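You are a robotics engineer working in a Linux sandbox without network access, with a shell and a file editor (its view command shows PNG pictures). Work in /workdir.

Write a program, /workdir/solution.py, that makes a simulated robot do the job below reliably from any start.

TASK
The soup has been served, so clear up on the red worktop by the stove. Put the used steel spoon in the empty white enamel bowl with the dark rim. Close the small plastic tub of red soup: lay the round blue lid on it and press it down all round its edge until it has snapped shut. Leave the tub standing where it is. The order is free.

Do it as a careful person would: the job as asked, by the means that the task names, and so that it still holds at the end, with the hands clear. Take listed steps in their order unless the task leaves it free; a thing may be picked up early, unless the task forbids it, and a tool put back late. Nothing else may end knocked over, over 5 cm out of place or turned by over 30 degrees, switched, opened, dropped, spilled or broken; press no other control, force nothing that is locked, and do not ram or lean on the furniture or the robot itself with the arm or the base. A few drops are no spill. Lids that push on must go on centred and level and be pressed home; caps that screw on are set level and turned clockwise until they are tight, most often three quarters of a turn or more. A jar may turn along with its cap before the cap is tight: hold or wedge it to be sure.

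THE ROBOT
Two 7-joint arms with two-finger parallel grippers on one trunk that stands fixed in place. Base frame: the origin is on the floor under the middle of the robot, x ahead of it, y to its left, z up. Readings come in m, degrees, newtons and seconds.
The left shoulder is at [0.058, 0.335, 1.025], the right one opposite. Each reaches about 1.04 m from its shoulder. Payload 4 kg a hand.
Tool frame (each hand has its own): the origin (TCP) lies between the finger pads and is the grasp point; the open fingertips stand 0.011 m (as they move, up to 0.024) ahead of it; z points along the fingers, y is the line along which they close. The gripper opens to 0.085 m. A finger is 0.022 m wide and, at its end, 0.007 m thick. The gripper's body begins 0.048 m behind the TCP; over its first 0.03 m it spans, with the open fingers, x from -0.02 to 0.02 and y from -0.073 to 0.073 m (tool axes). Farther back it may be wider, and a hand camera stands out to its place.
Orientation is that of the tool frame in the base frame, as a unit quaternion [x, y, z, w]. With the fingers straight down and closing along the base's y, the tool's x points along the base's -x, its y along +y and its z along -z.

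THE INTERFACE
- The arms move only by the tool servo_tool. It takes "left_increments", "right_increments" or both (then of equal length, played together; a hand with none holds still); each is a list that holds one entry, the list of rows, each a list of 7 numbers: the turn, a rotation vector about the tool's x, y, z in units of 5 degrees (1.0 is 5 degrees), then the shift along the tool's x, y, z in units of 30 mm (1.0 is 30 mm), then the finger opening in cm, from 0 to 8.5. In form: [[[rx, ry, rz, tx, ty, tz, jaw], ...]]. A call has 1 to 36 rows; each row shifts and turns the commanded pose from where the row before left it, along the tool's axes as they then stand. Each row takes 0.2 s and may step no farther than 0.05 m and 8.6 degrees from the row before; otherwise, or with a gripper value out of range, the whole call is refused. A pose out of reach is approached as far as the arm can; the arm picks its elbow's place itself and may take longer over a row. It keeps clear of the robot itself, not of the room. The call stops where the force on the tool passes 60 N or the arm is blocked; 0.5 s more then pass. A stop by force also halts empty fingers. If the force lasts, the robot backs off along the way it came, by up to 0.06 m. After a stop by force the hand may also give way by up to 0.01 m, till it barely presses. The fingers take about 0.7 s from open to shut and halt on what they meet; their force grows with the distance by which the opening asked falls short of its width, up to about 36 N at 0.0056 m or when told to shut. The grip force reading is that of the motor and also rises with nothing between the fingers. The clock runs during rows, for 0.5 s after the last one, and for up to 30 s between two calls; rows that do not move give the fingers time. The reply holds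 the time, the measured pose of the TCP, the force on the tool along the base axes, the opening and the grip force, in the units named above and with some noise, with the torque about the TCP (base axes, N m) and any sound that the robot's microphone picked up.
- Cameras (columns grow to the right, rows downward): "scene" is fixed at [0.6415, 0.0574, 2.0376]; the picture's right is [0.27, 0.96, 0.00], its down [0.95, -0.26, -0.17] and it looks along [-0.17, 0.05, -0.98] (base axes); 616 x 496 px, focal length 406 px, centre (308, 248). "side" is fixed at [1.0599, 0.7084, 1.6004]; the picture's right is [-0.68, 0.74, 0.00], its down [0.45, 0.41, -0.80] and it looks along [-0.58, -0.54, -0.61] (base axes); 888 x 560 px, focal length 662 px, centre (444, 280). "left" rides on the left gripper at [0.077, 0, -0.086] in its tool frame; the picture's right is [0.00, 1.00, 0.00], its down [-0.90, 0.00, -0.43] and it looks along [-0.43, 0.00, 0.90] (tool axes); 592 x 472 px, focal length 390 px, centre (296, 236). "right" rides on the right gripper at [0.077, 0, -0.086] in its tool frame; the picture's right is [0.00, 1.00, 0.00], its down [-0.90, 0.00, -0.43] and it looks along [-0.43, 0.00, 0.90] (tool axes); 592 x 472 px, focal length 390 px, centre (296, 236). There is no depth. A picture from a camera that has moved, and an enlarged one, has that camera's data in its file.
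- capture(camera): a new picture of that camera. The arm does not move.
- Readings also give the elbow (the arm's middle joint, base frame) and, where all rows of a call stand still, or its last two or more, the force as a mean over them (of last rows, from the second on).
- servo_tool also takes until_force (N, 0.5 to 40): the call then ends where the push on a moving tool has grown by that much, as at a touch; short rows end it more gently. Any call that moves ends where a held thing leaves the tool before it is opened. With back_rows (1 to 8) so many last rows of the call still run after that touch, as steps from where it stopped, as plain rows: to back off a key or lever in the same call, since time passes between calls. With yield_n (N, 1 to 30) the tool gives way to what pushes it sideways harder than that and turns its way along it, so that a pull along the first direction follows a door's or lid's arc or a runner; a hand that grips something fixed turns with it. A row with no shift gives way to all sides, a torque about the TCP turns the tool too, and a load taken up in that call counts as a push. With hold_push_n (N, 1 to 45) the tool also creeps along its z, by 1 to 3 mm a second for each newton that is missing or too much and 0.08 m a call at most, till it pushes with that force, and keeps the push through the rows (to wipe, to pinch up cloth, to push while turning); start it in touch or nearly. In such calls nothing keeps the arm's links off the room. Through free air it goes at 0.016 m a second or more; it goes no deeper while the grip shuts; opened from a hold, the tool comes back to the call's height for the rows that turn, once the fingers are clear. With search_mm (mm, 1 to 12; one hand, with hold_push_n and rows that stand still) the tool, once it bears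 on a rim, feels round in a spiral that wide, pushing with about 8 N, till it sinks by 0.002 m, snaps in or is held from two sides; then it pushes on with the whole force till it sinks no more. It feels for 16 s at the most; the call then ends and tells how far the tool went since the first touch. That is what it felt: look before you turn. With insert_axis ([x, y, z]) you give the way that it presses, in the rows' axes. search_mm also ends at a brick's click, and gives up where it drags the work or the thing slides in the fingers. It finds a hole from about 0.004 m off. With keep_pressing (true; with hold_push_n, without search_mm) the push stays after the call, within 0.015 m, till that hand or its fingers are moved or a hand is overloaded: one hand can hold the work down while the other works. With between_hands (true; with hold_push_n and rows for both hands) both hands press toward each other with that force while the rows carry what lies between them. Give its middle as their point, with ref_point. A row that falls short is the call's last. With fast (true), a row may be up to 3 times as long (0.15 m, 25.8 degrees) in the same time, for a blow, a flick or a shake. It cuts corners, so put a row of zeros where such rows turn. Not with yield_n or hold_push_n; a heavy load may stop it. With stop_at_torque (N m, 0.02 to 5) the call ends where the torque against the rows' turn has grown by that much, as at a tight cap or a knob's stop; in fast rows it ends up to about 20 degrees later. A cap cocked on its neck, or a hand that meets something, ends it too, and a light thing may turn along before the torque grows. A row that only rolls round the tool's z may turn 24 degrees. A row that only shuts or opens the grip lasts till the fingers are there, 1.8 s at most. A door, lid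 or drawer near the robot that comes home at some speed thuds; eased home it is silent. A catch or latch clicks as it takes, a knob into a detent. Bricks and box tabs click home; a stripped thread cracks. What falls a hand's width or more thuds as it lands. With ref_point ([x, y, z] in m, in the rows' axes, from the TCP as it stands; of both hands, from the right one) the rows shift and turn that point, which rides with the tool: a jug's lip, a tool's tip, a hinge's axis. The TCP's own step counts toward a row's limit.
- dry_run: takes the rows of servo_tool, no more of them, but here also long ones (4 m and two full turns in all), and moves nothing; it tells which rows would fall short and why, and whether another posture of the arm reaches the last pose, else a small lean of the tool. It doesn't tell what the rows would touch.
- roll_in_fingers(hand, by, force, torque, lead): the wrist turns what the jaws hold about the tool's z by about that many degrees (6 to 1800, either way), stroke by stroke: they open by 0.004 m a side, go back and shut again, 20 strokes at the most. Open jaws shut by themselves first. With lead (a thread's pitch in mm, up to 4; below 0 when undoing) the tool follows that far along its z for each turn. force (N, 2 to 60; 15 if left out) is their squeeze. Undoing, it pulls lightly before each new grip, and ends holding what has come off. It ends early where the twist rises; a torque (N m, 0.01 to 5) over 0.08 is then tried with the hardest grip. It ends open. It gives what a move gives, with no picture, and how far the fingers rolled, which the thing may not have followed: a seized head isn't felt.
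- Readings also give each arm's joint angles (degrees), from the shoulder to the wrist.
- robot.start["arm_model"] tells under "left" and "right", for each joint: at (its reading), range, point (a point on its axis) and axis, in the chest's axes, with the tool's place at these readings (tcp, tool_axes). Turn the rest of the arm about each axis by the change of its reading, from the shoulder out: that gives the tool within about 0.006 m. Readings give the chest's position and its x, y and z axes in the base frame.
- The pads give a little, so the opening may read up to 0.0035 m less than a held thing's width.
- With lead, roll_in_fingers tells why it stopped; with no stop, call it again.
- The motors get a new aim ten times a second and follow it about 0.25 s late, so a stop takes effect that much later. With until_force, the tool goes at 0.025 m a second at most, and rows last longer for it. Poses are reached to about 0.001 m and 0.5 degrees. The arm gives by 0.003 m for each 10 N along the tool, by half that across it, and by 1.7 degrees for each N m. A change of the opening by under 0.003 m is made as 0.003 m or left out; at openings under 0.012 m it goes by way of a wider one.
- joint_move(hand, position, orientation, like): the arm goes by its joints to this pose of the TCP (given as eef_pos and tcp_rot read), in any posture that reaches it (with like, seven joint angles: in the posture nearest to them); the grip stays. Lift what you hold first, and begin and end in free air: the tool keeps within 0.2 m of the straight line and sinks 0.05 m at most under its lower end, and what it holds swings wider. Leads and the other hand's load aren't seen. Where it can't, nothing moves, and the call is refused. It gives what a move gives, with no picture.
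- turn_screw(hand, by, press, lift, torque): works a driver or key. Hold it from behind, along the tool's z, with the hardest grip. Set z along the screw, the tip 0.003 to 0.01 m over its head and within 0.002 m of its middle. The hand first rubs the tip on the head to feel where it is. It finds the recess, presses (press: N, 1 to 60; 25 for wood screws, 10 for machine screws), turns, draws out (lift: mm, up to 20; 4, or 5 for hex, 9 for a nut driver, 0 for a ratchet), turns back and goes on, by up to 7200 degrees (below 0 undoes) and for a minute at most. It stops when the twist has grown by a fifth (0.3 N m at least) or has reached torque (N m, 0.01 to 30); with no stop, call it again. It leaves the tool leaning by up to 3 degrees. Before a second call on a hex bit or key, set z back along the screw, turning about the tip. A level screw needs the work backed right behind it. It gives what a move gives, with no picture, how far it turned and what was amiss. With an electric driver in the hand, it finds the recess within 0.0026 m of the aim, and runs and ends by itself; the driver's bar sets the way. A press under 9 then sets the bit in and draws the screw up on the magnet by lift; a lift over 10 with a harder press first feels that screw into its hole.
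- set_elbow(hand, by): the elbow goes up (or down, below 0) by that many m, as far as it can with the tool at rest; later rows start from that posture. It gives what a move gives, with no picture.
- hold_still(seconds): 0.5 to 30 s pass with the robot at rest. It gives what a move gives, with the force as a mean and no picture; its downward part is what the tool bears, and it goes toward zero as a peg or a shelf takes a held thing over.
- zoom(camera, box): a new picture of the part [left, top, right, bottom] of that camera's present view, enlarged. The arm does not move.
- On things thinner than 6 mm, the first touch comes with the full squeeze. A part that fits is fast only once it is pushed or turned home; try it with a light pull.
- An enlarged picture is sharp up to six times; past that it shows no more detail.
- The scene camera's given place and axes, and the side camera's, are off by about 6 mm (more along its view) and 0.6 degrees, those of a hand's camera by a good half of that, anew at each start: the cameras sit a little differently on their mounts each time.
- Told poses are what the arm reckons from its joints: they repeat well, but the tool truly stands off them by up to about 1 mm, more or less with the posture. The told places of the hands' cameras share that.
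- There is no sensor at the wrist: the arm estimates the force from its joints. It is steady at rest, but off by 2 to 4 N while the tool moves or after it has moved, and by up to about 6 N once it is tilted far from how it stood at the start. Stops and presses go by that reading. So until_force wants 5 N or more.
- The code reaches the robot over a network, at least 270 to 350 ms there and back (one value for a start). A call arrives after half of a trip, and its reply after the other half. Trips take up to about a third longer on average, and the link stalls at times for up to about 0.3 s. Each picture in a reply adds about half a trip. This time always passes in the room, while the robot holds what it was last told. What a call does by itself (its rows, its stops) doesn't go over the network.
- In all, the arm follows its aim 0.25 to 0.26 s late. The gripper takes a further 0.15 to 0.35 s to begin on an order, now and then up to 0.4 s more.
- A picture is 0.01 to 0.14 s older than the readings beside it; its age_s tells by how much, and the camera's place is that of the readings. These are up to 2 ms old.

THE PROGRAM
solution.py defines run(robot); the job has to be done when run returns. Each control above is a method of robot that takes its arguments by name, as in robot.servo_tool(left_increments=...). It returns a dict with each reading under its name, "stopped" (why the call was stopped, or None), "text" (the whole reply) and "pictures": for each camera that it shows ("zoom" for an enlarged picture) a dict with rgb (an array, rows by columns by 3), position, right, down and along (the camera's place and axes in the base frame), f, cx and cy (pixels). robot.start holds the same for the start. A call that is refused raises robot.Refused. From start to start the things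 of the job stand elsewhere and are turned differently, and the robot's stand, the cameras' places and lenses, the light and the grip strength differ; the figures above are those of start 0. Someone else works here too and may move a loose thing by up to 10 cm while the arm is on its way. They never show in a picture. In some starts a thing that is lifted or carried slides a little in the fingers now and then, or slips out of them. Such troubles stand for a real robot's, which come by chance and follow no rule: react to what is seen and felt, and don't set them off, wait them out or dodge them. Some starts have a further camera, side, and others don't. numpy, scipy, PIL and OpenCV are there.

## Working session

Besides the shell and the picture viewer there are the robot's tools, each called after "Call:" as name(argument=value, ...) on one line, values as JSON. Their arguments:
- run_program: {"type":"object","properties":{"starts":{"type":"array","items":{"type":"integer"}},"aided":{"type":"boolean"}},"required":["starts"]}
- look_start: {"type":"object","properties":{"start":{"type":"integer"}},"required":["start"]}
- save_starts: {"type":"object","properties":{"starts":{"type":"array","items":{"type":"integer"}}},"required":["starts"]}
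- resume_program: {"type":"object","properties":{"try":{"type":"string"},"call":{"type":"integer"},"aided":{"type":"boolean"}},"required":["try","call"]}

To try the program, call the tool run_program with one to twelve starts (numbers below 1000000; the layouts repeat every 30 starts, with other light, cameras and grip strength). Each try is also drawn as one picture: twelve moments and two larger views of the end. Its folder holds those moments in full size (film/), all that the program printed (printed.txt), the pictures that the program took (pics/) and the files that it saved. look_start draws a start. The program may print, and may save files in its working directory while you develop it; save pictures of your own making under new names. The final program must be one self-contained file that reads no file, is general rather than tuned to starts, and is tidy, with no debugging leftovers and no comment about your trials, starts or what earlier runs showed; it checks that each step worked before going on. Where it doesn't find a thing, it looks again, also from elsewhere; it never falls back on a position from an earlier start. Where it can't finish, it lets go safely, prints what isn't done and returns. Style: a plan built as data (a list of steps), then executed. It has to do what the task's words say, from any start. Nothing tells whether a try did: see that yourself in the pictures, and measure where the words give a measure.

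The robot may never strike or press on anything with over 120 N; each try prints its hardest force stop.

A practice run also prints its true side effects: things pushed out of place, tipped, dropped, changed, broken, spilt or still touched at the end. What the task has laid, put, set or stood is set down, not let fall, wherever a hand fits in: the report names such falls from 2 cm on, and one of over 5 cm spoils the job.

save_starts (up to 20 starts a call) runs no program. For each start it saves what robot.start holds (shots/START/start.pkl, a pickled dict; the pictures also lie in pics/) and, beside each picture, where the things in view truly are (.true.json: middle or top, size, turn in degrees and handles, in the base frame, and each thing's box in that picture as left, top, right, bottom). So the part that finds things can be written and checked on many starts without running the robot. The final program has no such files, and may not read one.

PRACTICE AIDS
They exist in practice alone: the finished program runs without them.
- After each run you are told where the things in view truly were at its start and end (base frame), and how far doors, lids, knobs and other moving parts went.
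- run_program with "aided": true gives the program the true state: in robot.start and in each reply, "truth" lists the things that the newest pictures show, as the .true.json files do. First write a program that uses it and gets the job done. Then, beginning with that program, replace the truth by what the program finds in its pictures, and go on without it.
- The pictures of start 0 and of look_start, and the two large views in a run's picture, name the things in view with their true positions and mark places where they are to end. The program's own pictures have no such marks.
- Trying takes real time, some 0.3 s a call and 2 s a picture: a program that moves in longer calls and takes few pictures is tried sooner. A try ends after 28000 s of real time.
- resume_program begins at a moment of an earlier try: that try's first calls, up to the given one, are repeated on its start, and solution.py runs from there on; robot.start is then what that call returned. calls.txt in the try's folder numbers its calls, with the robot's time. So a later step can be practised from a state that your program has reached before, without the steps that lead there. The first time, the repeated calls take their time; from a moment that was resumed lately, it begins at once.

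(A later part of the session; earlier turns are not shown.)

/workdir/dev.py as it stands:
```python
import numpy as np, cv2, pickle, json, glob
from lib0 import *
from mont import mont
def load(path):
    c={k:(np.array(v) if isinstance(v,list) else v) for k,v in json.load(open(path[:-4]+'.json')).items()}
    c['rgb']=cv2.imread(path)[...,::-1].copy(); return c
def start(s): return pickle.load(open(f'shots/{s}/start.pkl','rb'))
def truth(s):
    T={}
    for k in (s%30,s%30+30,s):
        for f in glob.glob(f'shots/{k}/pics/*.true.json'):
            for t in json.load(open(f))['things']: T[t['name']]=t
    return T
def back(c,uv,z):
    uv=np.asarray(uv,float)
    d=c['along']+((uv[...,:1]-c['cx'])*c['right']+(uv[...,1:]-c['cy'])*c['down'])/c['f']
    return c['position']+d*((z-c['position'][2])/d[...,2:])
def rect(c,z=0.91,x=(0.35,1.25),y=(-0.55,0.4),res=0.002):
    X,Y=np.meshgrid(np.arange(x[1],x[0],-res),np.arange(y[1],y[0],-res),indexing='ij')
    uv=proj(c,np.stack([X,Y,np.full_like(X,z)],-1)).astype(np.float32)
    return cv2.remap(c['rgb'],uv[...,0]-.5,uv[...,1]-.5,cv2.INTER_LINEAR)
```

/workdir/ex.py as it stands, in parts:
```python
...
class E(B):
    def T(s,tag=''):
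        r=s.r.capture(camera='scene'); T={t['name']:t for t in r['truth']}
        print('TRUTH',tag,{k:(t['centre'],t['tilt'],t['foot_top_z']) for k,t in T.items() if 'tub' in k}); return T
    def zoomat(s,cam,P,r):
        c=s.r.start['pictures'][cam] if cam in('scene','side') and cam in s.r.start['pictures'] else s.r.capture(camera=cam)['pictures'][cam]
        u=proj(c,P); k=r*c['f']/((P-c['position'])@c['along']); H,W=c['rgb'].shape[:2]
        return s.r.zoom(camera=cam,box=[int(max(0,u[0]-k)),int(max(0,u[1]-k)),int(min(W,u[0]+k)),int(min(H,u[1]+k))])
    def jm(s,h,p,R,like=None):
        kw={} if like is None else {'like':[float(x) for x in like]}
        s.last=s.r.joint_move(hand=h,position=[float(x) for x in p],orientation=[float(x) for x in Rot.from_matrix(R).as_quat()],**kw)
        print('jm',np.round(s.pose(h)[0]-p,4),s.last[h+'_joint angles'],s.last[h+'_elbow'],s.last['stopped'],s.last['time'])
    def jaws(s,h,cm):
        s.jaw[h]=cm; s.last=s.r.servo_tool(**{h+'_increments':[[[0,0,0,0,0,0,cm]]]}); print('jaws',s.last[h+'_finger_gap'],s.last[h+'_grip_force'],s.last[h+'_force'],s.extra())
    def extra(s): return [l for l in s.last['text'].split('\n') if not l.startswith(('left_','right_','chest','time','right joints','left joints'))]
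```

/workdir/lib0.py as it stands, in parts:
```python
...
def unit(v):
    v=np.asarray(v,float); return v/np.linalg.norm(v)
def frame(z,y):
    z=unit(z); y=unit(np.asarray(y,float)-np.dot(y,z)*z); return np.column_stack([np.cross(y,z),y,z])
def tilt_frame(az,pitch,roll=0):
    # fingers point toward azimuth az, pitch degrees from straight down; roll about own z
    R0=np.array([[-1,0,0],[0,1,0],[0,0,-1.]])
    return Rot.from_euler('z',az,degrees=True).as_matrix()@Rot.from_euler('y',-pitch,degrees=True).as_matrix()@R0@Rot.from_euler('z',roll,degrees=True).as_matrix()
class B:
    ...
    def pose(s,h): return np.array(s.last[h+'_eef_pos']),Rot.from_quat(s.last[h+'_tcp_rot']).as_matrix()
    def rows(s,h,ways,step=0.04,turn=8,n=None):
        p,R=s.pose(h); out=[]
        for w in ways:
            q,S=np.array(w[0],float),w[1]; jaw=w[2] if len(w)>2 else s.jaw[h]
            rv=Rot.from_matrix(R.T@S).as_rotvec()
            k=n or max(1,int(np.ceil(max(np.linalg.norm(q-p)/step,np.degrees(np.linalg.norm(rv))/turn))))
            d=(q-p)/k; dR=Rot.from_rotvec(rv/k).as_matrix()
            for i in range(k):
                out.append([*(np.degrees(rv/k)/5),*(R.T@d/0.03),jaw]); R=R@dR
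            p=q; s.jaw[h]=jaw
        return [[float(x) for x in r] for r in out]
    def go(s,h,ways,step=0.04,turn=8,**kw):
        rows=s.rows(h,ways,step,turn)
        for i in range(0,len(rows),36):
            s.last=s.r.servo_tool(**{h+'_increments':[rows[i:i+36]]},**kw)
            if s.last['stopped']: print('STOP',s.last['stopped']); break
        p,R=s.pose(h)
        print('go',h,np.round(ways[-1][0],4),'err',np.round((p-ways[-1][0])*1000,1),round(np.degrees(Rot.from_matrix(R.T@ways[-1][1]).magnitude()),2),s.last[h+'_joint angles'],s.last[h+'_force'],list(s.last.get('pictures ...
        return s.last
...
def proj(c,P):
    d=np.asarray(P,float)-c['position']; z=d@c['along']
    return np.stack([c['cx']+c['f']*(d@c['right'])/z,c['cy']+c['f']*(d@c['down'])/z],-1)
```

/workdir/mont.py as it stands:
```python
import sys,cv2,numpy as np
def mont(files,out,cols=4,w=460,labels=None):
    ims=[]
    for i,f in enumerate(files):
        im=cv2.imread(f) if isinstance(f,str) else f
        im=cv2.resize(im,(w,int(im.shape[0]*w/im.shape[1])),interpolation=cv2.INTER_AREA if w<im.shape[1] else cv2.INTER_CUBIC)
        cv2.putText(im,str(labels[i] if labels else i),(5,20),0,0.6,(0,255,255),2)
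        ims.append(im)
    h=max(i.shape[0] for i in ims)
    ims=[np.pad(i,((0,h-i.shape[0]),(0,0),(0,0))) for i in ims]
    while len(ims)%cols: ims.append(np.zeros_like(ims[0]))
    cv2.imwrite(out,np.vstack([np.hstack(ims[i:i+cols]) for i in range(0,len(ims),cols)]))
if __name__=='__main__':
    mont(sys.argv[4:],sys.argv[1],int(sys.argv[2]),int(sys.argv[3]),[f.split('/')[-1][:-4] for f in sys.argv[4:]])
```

Call:
resume_program(try="runs/005_start0", call=13, aided=true)

```text
start 0: the program ran to its end; ended at 79 s after 21 calls; force stops 0; side effects: soup tub lid is still touched; picture: runs/007_start0/film.png
truly, at the start (base frame, m): spoon middle [0.765, 0.171, 0.914], turned 73.0 degrees; enamel bowl middle [0.849, 0.031, 0.953], turned -49.0 degrees; soup tub middle [0.765, -0.14, 0.945], turned -85.0 degrees; soup tub lid middle [0.597, -0.039, 0.915], turned -135.0 degrees
truly, at the end (base frame, m): spoon middle [0.765, 0.171, 0.914], turned 73.0 degrees; enamel bowl middle [0.849, 0.031, 0.953], turned -49.0 degrees; soup tub middle [0.765, -0.14, 0.945], turned -85.0 degrees; soup tub lid middle [0.624, -0.014, 1.01], turned -135.0 degrees; stove-side top drawer middle [0.796, -0.014, 0.768], slid to 0.0 (shut 0.0, open 0.41); shaker cap middle [0.841, -0.29, 1.04], turned -135.0 degrees; sugar shaker middle [0.841, -0.29, 0.977], turned -135.0 degrees; spoon rest middle [0.947, -0.184, 0.922], turned -135.0 degrees
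truly, parts that move: stove-side top drawer slides from 0 (shut) to 410 (open) mm: 0 at the start, 0 to 0 on the way, 0 at the end; stove-side second drawer slides from 0 (shut) to 410 (open) mm: 0 at the start, 0 to 0 on the way, 0 at the end
go right [ 0.5495 -0.1097  0.915 ] err [-0.3 -0.2  0.2] 0.46 [-17.4, 62.1, -11.9, 124.3, -109.5, 81.7, -80.6] [0.9, -3.5, -2.3] []
jaws 0.0096 35.0 [0.5, -2.9, -0.1] []
go right [ 0.5919 -0.0673  1.015 ] err [ 1.1  0.9 -1.7] 0.83 [-12.8, 47.0, -16.8, 119.7, -116.0, 71.7, -97.0] [1.8, -3.3, -3.9] []
TRUTH 33.9 {'soup tub': ([0.765, -0.14, 0.945], 0, [0.91, 0.98]), 'soup tub lid': ([0.624, -0.014, 1.011], 3, [1.001, 1.02])}
0.0096 [1.7, -3.4, -3.9] [0.5, -0.32, 0.35]
TRUTH 39.9 {'soup tub': ([0.765, -0.14, 0.945], 0, [0.91, 0.98]), 'soup tub lid': ([0.624, -0.014, 1.01], 4, [1.001, 1.02])}
0.0096 [1.7, -3.3, -4.0] [0.51, -0.34, 0.34]
TRUTH 45.2 {'soup tub': ([0.765, -0.14, 0.945], 0, [0.91, 0.98]), 'soup tub lid': ([0.624, -0.014, 1.01], 4, [1.0, 1.02])}
0.0096 [1.7, -3.3, -4.0] [0.52, -0.32, 0.36]
TRUTH 50.6 {'soup tub': ([0.765, -0.14, 0.945], 0, [0.91, 0.98]), 'soup tub lid': ([0.624, -0.014, 1.01], 4, [1.0, 1.02])}
0.0096 [1.6, -3.4, -4.0] [0.52, -0.35, 0.34]
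TRUTH 56.1 {'soup tub': ([0.765, -0.14, 0.945], 0, [0.91, 0.98]), 'soup tub lid': ([0.624, -0.014, 1.01], 4, [1.0, 1.02])}
0.0096 [1.6, -3.3, -3.9] [0.51, -0.33, 0.32]
TRUTH 61.4 {'soup tub': ([0.765, -0.14, 0.945], 0, [0.91, 0.98]), 'soup tub lid': ([0.624, -0.014, 1.01], 4, [1.0, 1.02])}
0.0096 [1.6, -3.2, -4.0] [0.53, -0.33, 0.32]
TRUTH 66.8 {'soup tub': ([0.765, -0.14, 0.945], 0, [0.91, 0.98]), 'soup tub lid': ([0.624, -0.014, 1.01], 4, [1.0, 1.02])}
0.0096 [1.6, -3.3, -4.0] [0.52, -0.33, 0.33]
TRUTH 72.4 {'soup tub': ([0.765, -0.14, 0.945], 0, [0.91, 0.98]), 'soup tub lid': ([0.624, -0.014, 1.01], 4, [1.0, 1.02])}
0.0096 [1.6, -3.3, -4.0] [0.54, -0.32, 0.32]
```

```bash
cd /workdir; python3 mont.py tmp/m.png 2 700 $(ls runs/007_start0/pics/*zoom*.png)
```

```text
(no output)
```

View /workdir/tmp/m.png

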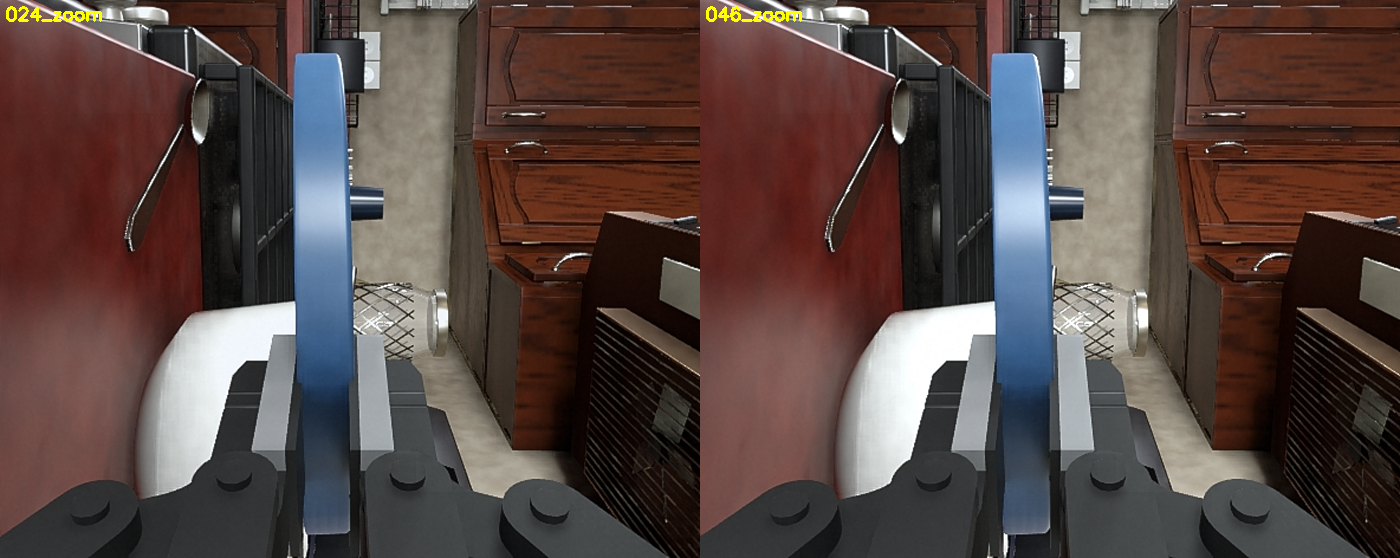

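```bash
cd /workdir; cat lib0.py kin.py ex.py > solution.py; cat >> solution.py <<'E'
def run(robot):
    b=E(robot); h='right'; b.jaw[h]=3.5
    lid=np.array([0.5805,-0.056,0.915]); tub=np.array([0.765,-0.14,0.945])
    R=tilt_frame(60,90,90); a=R[:,2]; d=0.015
    p=lid-a*(0.058+0.024-d)
    b.go(h,[(p,R)],step=0.01)
    b.jaws(h,0)
    R2=tilt_frame(60,86,90); a2=R2[:,2]; up=R2[:,1]*np.sign(R2[2,1])
    def tcp(shift,zN): # near skirt bottom
        N=tub-a*(0.058-shift); N[2]=zN
        return N+up*0.005-a2*(0.024-d)
    b.go(h,[(p+Z*0.1,R),(tcp(0.003,1.015),R2)],step=0.02)
    def look(tag):
        robot.zoom(camera='right',box=[150,80,400,400]); b.zoomat('side',tub+Z*0.03,0.07); b.T(tag)
    look('above')
    b.go(h,[(tcp(0.003,0.991),R2)],step=0.003); look('down')
    b.go(h,[(tcp(0.0,0.991),R2)],step=0.001); look('hooked')
    b.jaws(h,1.4); look('open')
    b.go(h,[(tcp(-0.03,0.991),R2)],step=0.002); print(b.extra()); look('out')
E
```

```text
(no output)
```

Call:
resume_program(try="runs/005_start0", call=13, aided=true)

```text
start 0: the program ran to its end; ended at 57 s after 27 calls; force stops 0; side effects: soup tub lid is still touched; picture: runs/008_start0/film.png
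truly, at the start (base frame, m): spoon middle [0.765, 0.171, 0.914], turned 73.0 degrees; enamel bowl middle [0.849, 0.031, 0.953], turned -49.0 degrees; soup tub middle [0.765, -0.14, 0.945], turned -85.0 degrees; soup tub lid middle [0.597, -0.039, 0.915], turned -135.0 degrees
truly, at the end (base frame, m): spoon middle [0.765, 0.171, 0.914], turned 73.0 degrees; enamel bowl middle [0.849, 0.031, 0.953], turned -49.0 degrees; soup tub middle [0.762, -0.139, 0.945], turned -81.0 degrees; soup tub lid middle [0.753, -0.156, 0.987], turned -132.0 degrees; sugar shaker middle [0.841, -0.29, 0.977], turned -135.0 degrees; shaker cap middle [0.841, -0.29, 1.04], turned -135.0 degrees; spoon rest middle [0.947, -0.184, 0.922], turned -135.0 degrees; stove-side top drawer middle [0.796, -0.014, 0.768], slid to 0.0 (shut 0.0, open 0.41)
truly, parts that move: stove-side top drawer slides from 0 (shut) to 410 (open) mm: 0 at the start, 0 to 0 on the way, 0 at the end; stove-side second drawer slides from 0 (shut) to 410 (open) mm: 0 at the start, 0 to 0 on the way, 0 at the end
go right [ 0.547 -0.114  0.915] err [-0.1 -0.5  0.5] 0.46 [-18.0, 62.0, -11.6, 124.6, -108.7, 82.0, -80.6] [1.4, -3.2, -2.7] []
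jaws 0.0096 35.8 [1.3, -3.2, -0.5] []
go right [ 0.7332 -0.1951  1.0206] err [ 0.5  1.4 -1.6] 0.29 [-19.3, 52.7, -8.7, 87.5, -95.3, 71.1, -128.8] [2.0, -2.5, -2.1] []
TRUTH above {'soup tub': ([0.765, -0.14, 0.945], 0, [0.91, 0.98]), 'soup tub lid': ([0.767, -0.135, 1.012], 7, [0.998, 1.026])}
go right [ 0.7332 -0.1951  0.9966] err [-0.3  0.6  1.8] 0.28 [-19.5, 55.0, -8.9, 87.6, -95.7, 71.5, -126.2] [2.0, -2.1, -0.9] []
TRUTH down {'soup tub': ([0.765, -0.14, 0.945], 0, [0.91, 0.98]), 'soup tub lid': ([0.766, -0.136, 0.991], 7, [0.977, 1.005])}
go right [ 0.7317 -0.1977  0.9966] err [0.  0.9 1.6] 0.21 [-19.9, 55.3, -8.9, 87.6, -95.6, 72.1, -126.0] [2.1, -2.0, 2.5] []
TRUTH hooked {'soup tub': ([0.764, -0.141, 0.947], 2, [0.909, 0.984]), 'soup tub lid': ([0.765, -0.139, 0.991], 7, [0.978, 1.005])}
jaws 0.0139 0.0 [1.4, -3.0, -0.4] []
TRUTH open {'soup tub': ([0.764, -0.142, 0.945], 0, [0.91, 0.98]), 'soup tub lid': ([0.765, -0.139, 0.988], 11, [0.969, 1.006])}
go right [ 0.7167 -0.2237  0.9966] err [-0.9 -1.4 -3.6] 0.19 [-22.9, 55.0, -8.1, 89.2, -93.2, 74.5, -125.5] [3.7, -2.6, -3.0] []
[]
TRUTH out {'soup tub': ([0.762, -0.139, 0.945], 0, [0.91, 0.98]), 'soup tub lid': ([0.753, -0.156, 0.987], 3, [0.978, 0.995])}
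```

```bash
cd /workdir; d=$(ls -d runs/* | tail -1); tail -1 $d/calls.txt; python3 mont.py tmp/m.png 4 480 $(ls $d/pics/*zoom*.png)
```

```text
40 56.7 s capture
```

View /workdir/tmp/m.png

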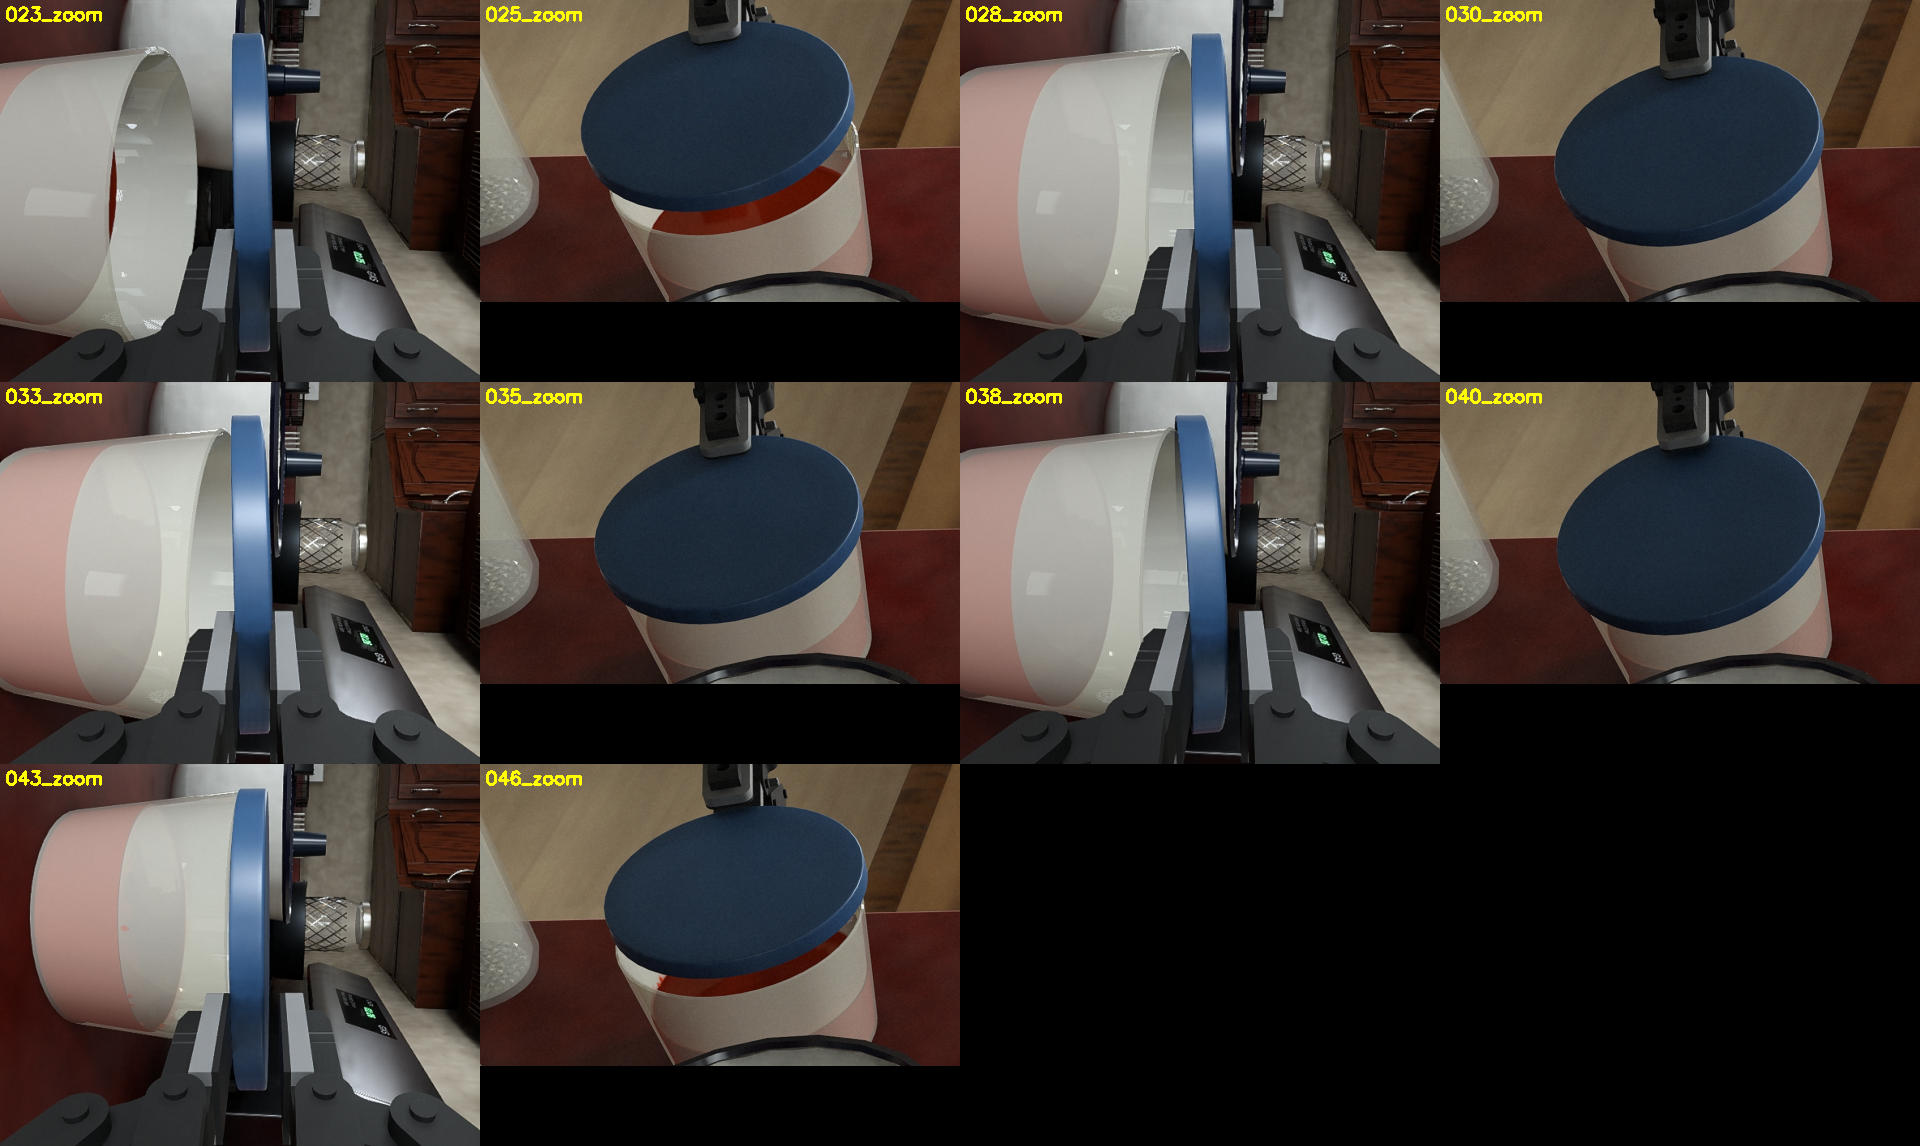

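```bash
cd /workdir; cat lib0.py kin.py ex.py > solution.py; cat >> solution.py <<'E'
def run(robot):
    b=E(robot); h='right'
    c=robot.start['pictures']['scene']
    p=np.array([0.70,0.1,1.25]); v=unit(p-c['position'])
    z=unit(np.array([0.7,0.7,0])-v*(v@[0.7,0.7,0]))
    R=frame(z,np.cross(z,-v)); print(R)
    b.jm(h,p,R,like=[20,30,0,100,0,-40,0])
    out=[]
    for g,r,back in ((8.5,0.1,0.05),(1.4,0.1,0.05),(1.4,0.04,0.0),(0,0.2,0.15)):
        b.jaws(h,g); P,S=b.pose(h)
        out.append((b.zoomat('scene',P-z*back,r)['pictures']['zoom'],P,S,'y'))
    R=R@Rot.from_euler('z',90,degrees=True).as_matrix()
    b.go(h,[(p,R)])
    for r,back in ((0.04,0),(0.2,0.13)):
        P,S=b.pose(h); out.append((b.zoomat('scene',P-z*back,r)['pictures']['zoom'],P,S,'x'))
    pickle.dump(out,open('hand.pkl','wb'))
E
```

```text
(no output)
```

Call:
run_program(starts=[0], aided=true)

```text
start 0: the program ran to its end; ended at 21 s after 12 calls; force stops 0; side effects: none; picture: runs/009_start0/film.png
truly, at the start (base frame, m): spoon middle [0.765, 0.171, 0.914], turned 73.0 degrees; enamel bowl middle [0.849, 0.031, 0.953], turned -49.0 degrees; soup tub middle [0.765, -0.14, 0.945], turned -85.0 degrees; soup tub lid middle [0.597, -0.039, 0.915], turned -135.0 degrees
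truly, at the end (base frame, m): spoon middle [0.765, 0.171, 0.914], turned 73.0 degrees; enamel bowl middle [0.849, 0.031, 0.953], turned -49.0 degrees; soup tub middle [0.765, -0.14, 0.945], turned -85.0 degrees; soup tub lid middle [0.597, -0.039, 0.915], turned -135.0 degrees
[[-0.07396471  0.70703475  0.70330014]
 [-0.05386148 -0.70703475  0.70512468]
 [ 0.99580528  0.01427356  0.09037756]]
jm [ 0.0002 -0.0006 -0.0004] [12.6, 31.5, -21.2, 92.3, 25.2, -37.3, -9.6] [0.2739, -0.288, 1.385] None 8.8
jaws 0.0853 0.1 [3.5, -2.2, -2.7] []
jaws 0.0143 0.1 [3.5, -2.2, -2.8] []
jaws 0.0143 0.0 [3.5, -2.2, -2.8] []
jaws 0.0 26.2 [3.5, -2.1, -2.7] []
go right [0.7  0.1  1.25] err [ 0.3 -0.3 -0.1] 0.1 [-5.1, 40.7, -53.6, 91.6, 12.2, -31.3, -68.3] [2.2, -1.8, -3.2] []
```

```bash
cd /workdir; d=$(ls -d runs/* | tail -1); f=$(find $d . -name hand.pkl | head -1); python3 -c "
from dev import *
out=pickle.load(open('$f','rb')); ims=[]
for (c,P,S,ax),(lo,hi,w,g) in zip(out,[(-.15,.05,.1,.02),(-.15,.05,.1,.02),(-.04,.04,.04,.005),(-.35,.05,.2,.05),(-.04,.04,.04,.005),(-.35,.05,.2,.05)]):
    n=600; A,Bz=np.meshgrid(np.linspace(-w,w,n),np.linspace(hi,lo,n))
    e=S[:,1] if ax=='y' else S[:,0]
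    uv=proj(c,P+A[...,None]*e+Bz[...,None]*S[:,2]).astype(np.float32)
    im=cv2.remap(c['rgb'],uv[...,0],uv[...,1],cv2.INTER_LINEAR)[...,::-1].copy(); im=(255*(im/255.)**0.6).astype(np.uint8)
    for t in np.arange(-.4,.4,g):
        x=int((t+w)/2/w*n); y=int((hi-t)/(hi-lo)*n); col=(0,255,255) if abs(t)<1e-6 else (0,160,0)
        cv2.line(im,(x,0),(x,n),col,1); cv2.line(im,(0,y),(n,y),col,1); cv2.putText(im,'%d'%round(t*1000),(0,y),0,0.4,(255,255,255)); cv2.putText(im,'%d'%round(t*1000),(x,n-4),0,0.4,(255,255,255))
    ims.append(im)
mont(ims,'tmp/m.png',3,600)
"
```

```text
(no output)
```

View /workdir/tmp/m.png

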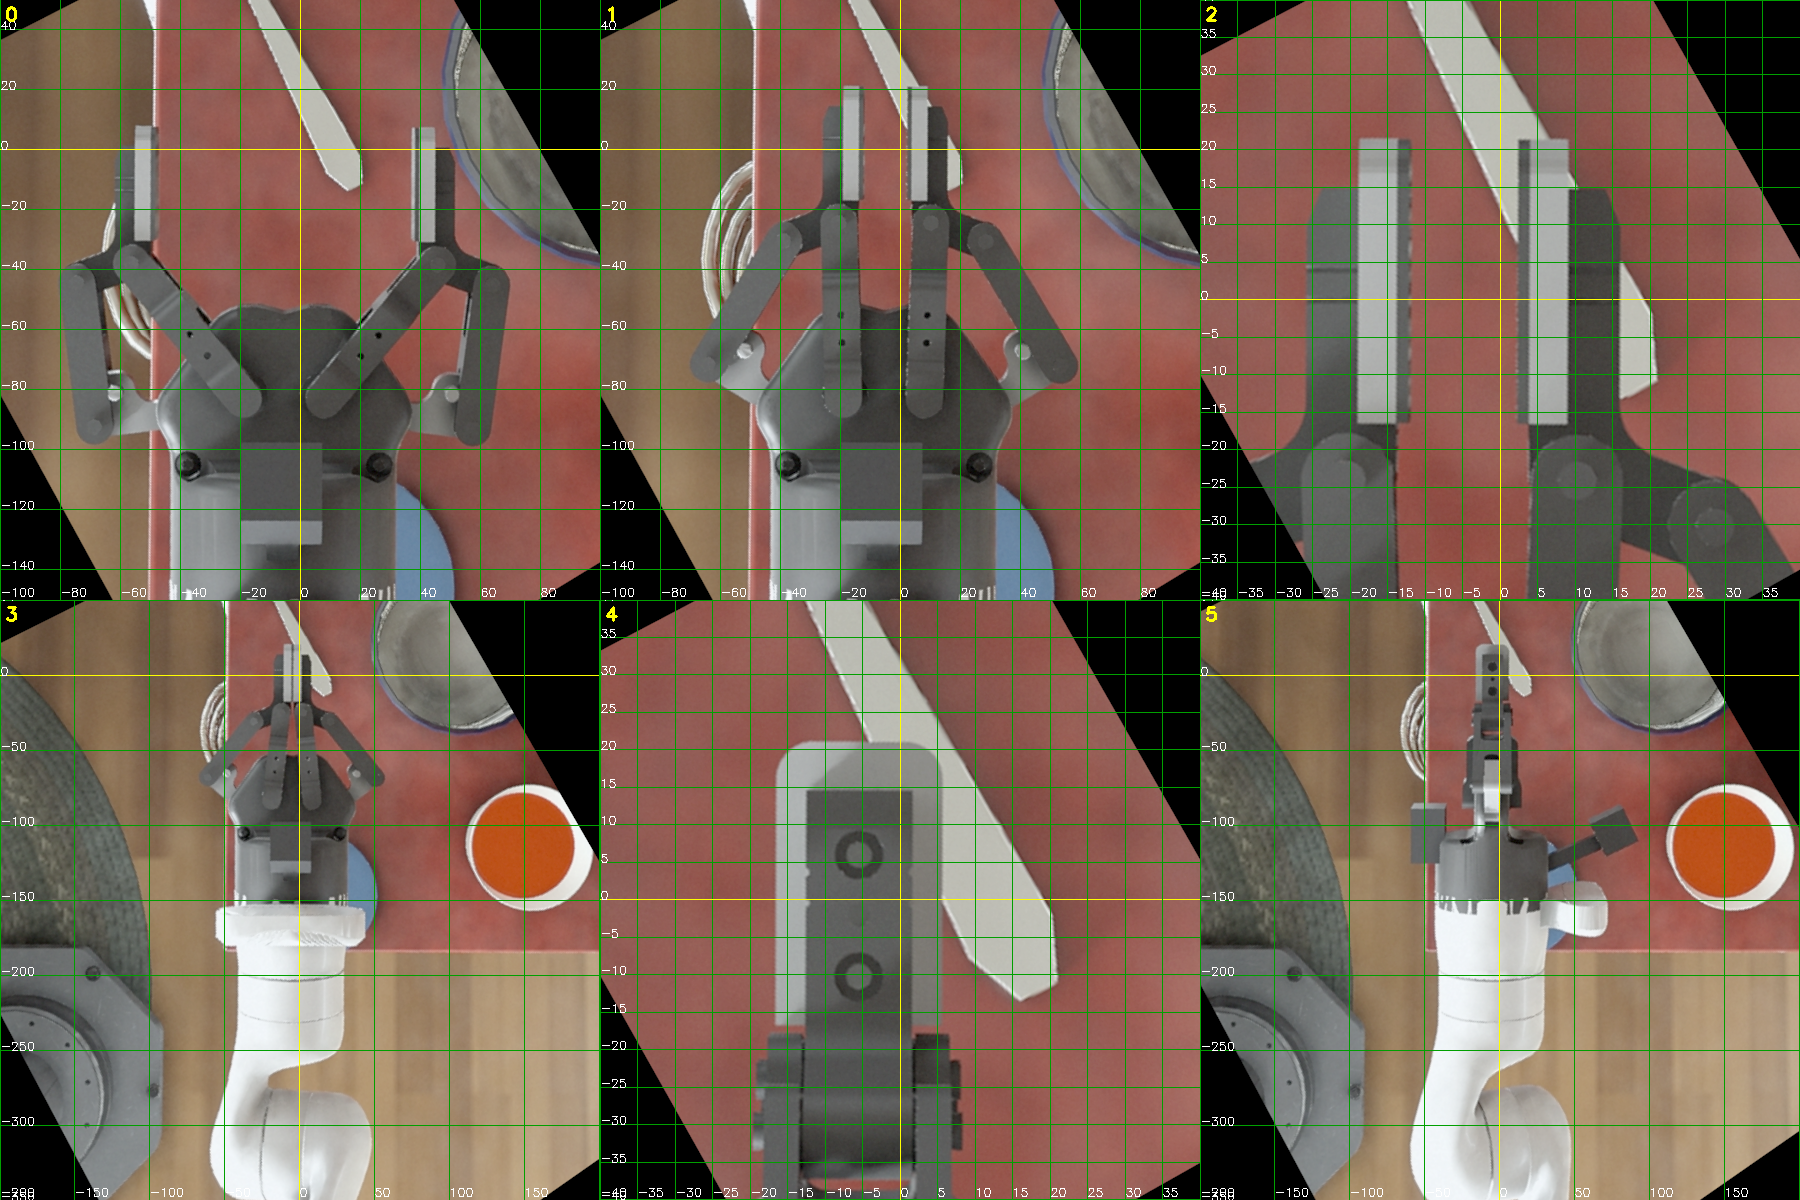

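```bash
cd /workdir; python3 - <<'E'
s=open('lib0.py').read()
s=s.replace("s.n=0\n","s.n=0; s.cmd={h:s.pose(h) for h in s.jaw}\n")
s=s.replace("p,R=s.pose(h); out=[]","p,R=s.cmd[h]; out=[]")
s=s.replace("        return [[float(x) for x in r] for r in out]","        s.cmd[h]=(p,R)\n        return [[float(x) for x in r] for r in out]")
s=s.replace("print('STOP',s.last['stopped']); break","print('STOP',s.last['stopped']); s.cmd[h]=s.pose(h); break")
s=s.replace("s.last[h+'_joint angles'],s.last[h+'_force'],list(s.last.get('pictures',{})))","s.last[h+'_force'],s.extra())")
open('lib0.py','w').write(s)
s=open('ex.py').read()
s=s.replace("        print('jm'","        s.cmd[h]=(np.array(p),R)\n        print('jm'")
open('ex.py','w').write(s)
E
cat lib0.py kin.py ex.py > solution.py; cat >> solution.py <<'E'
def run(robot):
    b=E(robot); h='right'; b.jaw[h]=3.5
    lid=np.array([0.5805,-0.056,0.915]); tub=np.array([0.765,-0.14,0.945])
    R=tilt_frame(60,90,90); a=R[:,2]; d=0.015
    p=lid-a*(0.058+0.024-d)
    b.go(h,[(p,R)],step=0.01)
    b.jaws(h,0)
    R2=tilt_frame(60,93,90); a2=R2[:,2]; up=R2[:,1]*np.sign(R2[2,1])
    def tip(r,z,R=R2): # fingertip middle at radius r
        N=tub-a*r; N[2]=z
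        return N-R[:,2]*0.024
    b.go(h,[(p+Z*0.1,R),(tip(0.058,1.015),R2)],step=0.02)
    def look(tag):
        robot.zoom(camera='right',box=[150,80,400,400]); b.zoomat('side',tub+Z*0.03,0.07); b.T(tag)
    b.go(h,[(tip(0.058,0.987),R2)],step=0.003); look('down')
    b.jaws(h,1.4)
    b.go(h,[(tip(0.058,0.977),R2,2.6)],step=0.002); look('open')
    b.go(h,[(tip(0.085,0.977),R2)],step=0.004)
    b.jaws(h,0); look('out')
    b.go(h,[(tip(0.063,0.977),R2)],step=0.002); look('push1')
    b.go(h,[(tip(0.058,0.977),R2)],step=0.001); look('push2')
    b.go(h,[(tip(0.056,0.977),R2)],step=0.001); 
    b.go(h,[(tip(0.08,0.977),R2)],step=0.004); look('end')
E
```

```text
(no output)
```

Call:
resume_program(try="runs/005_start0", call=13, aided=true)

```text
start 0: the program ran to its end; ended at 67 s after 36 calls; force stops 0; side effects: none; picture: runs/010_start0/film.png
truly, at the start (base frame, m): spoon middle [0.765, 0.171, 0.914], turned 73.0 degrees; enamel bowl middle [0.849, 0.031, 0.953], turned -49.0 degrees; soup tub middle [0.765, -0.14, 0.945], turned -85.0 degrees; soup tub lid middle [0.597, -0.039, 0.915], turned -135.0 degrees
truly, at the end (base frame, m): spoon middle [0.765, 0.171, 0.914], turned 73.0 degrees; enamel bowl middle [0.849, 0.031, 0.953], turned -49.0 degrees; soup tub middle [0.765, -0.139, 0.945], turned -85.0 degrees; soup tub lid middle [0.765, -0.139, 0.98], turned -134.0 degrees; sugar shaker middle [0.841, -0.29, 0.977], turned -135.0 degrees; shaker cap middle [0.841, -0.29, 1.04], turned -135.0 degrees; spoon rest middle [0.947, -0.184, 0.922], turned -135.0 degrees; stove-side top drawer middle [0.796, -0.014, 0.768], slid to 0.0 (shut 0.0, open 0.41); stove-side second drawer middle [0.795, -0.014, 0.602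], slid to 0.0 (shut 0.0, open 0.41)
truly, parts that move: stove-side top drawer slides from 0 (shut) to 410 (open) mm: 0 at the start, 0 to 0 on the way, 0 at the end; stove-side second drawer slides from 0 (shut) to 410 (open) mm: 0 at the start, 0 to 0 on the way, 0 at the end
go right [ 0.547 -0.114  0.915] err [-0.1 -0.5  0.5] 0.46 [1.5, -3.2, -2.7] []
jaws 0.0096 35.8 [1.1, -3.3, -0.5] []
go right [ 0.724  -0.211   1.0137] err [-0.2  0.2  1.2] 0.59 [1.7, -2.8, -2.5] []
go right [ 0.724  -0.211   0.9857] err [-0.9  0.1  2.6] 0.29 [2.5, -3.4, -0.8] []
TRUTH down {'soup tub': ([0.765, -0.14, 0.945], 0, [0.91, 0.98]), 'soup tub lid': ([0.757, -0.152, 0.986], 2, [0.979, 0.994])}
jaws 0.0143 0.1 [2.0, -2.7, -2.4] []
go right [ 0.724  -0.211   0.9757] err [-0.5  0.2  1.1] 0.42 [2.4, -2.9, -2.9] []
TRUTH open {'soup tub': ([0.765, -0.14, 0.945], 0, [0.91, 0.98]), 'soup tub lid': ([0.757, -0.153, 0.982], 7, [0.97, 0.995])}
go right [ 0.7105 -0.2344  0.9757] err [-0.7  0.4  1.4] 0.37 [2.6, -2.3, -3.0] []
jaws 0.0 26.4 [2.6, -2.4, -3.1] []
TRUTH out {'soup tub': ([0.765, -0.14, 0.945], 0, [0.91, 0.98]), 'soup tub lid': ([0.757, -0.153, 0.982], 7, [0.97, 0.995])}
go right [ 0.7215 -0.2153  0.9757] err [-0.7  0.   1.3] 0.42 [3.2, -3.0, -2.2] []
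TRUTH push1 {'soup tub': ([0.765, -0.14, 0.945], 0, [0.91, 0.98]), 'soup tub lid': ([0.76, -0.144, 0.982], 5, [0.971, 0.993])}
go right [ 0.724  -0.211   0.9757] err [-1.1 -0.   0.8] 0.42 [3.7, -3.2, -2.6] []
TRUTH push2 {'soup tub': ([0.765, -0.14, 0.945], 0, [0.91, 0.98]), 'soup tub lid': ([0.765, -0.14, 0.98], 0, [0.975, 0.985])}
go right [ 0.725  -0.2093  0.9757] err [-1.2 -0.3  1.1] 0.37 [2.8, -3.9, -2.6] []
go right [ 0.713  -0.23    0.9757] err [-0.7 -0.1  0.9] 0.37 [3.0, -2.6, -3.0] []
TRUTH end {'soup tub': ([0.765, -0.139, 0.945], 0, [0.91, 0.98]), 'soup tub lid': ([0.765, -0.139, 0.98], 0, [0.975, 0.985])}
```

```bash
cd /workdir; d=$(ls -d runs/* | tail -1); tail -1 $d/calls.txt; python3 mont.py tmp/m.png 4 480 $(ls $d/pics/*zoom*.png)
```

```text
49 66.9 s capture
```

View /workdir/tmp/m.png

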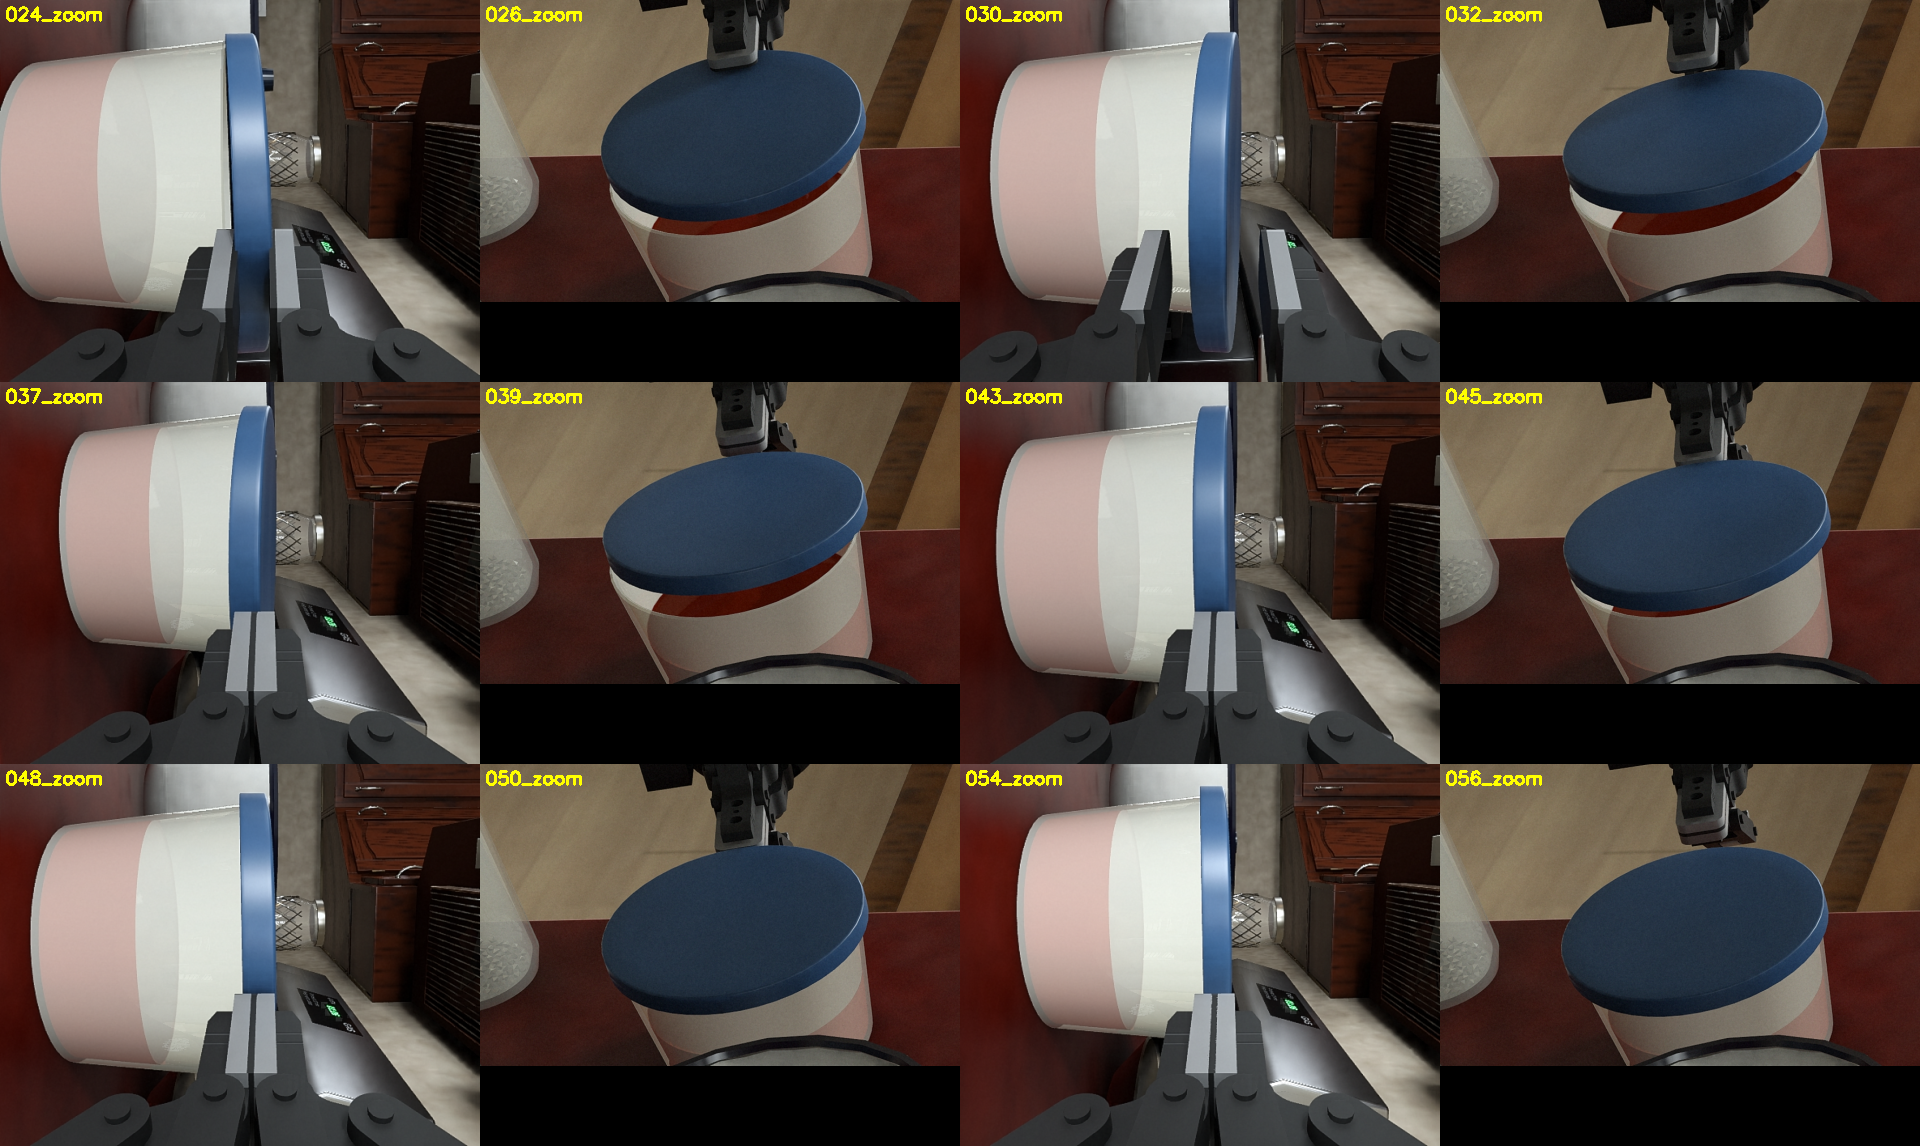

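```bash
cd /workdir; cat lib0.py kin.py ex.py > solution.py; cat >> solution.py <<'E'
def run(robot):
    b=E(robot); h='right'; b.jaw[h]=0
    tub=np.array([0.765,-0.139,0.985])
    p,R=b.cmd[h]
    b.go(h,[(p+Z*0.08,R)])
    R=tilt_frame(15,25,180)
    def tcp(c): return c+Z*0.004-R@np.array([-0.007,0,0.020])
    b.jm(h,tcp(tub+Z*0.05),R,like=[15,50,0,50,0,60,0])
    for k in range(2):
        an=np.radians(195+180*k); c=tub+0.045*np.array([np.cos(an),np.sin(an),0])
        b.go(h,[(tcp(c+Z*0.01),R)])
        b.go(h,[(tcp(c+Z*0.001),R)],step=0.003)
        for i in range(0,11):
            b.go(h,[(tcp(c-Z*0.001*i),R)],step=0.001)
            if -b.last['right_force'][2]<-38: break
        b.T('pressed')
        b.go(h,[(tcp(c+Z*0.015),R)],step=0.004)
        b.T('free'); b.zoomat('side',tub,0.07)
E
```

```text
(no output)
```

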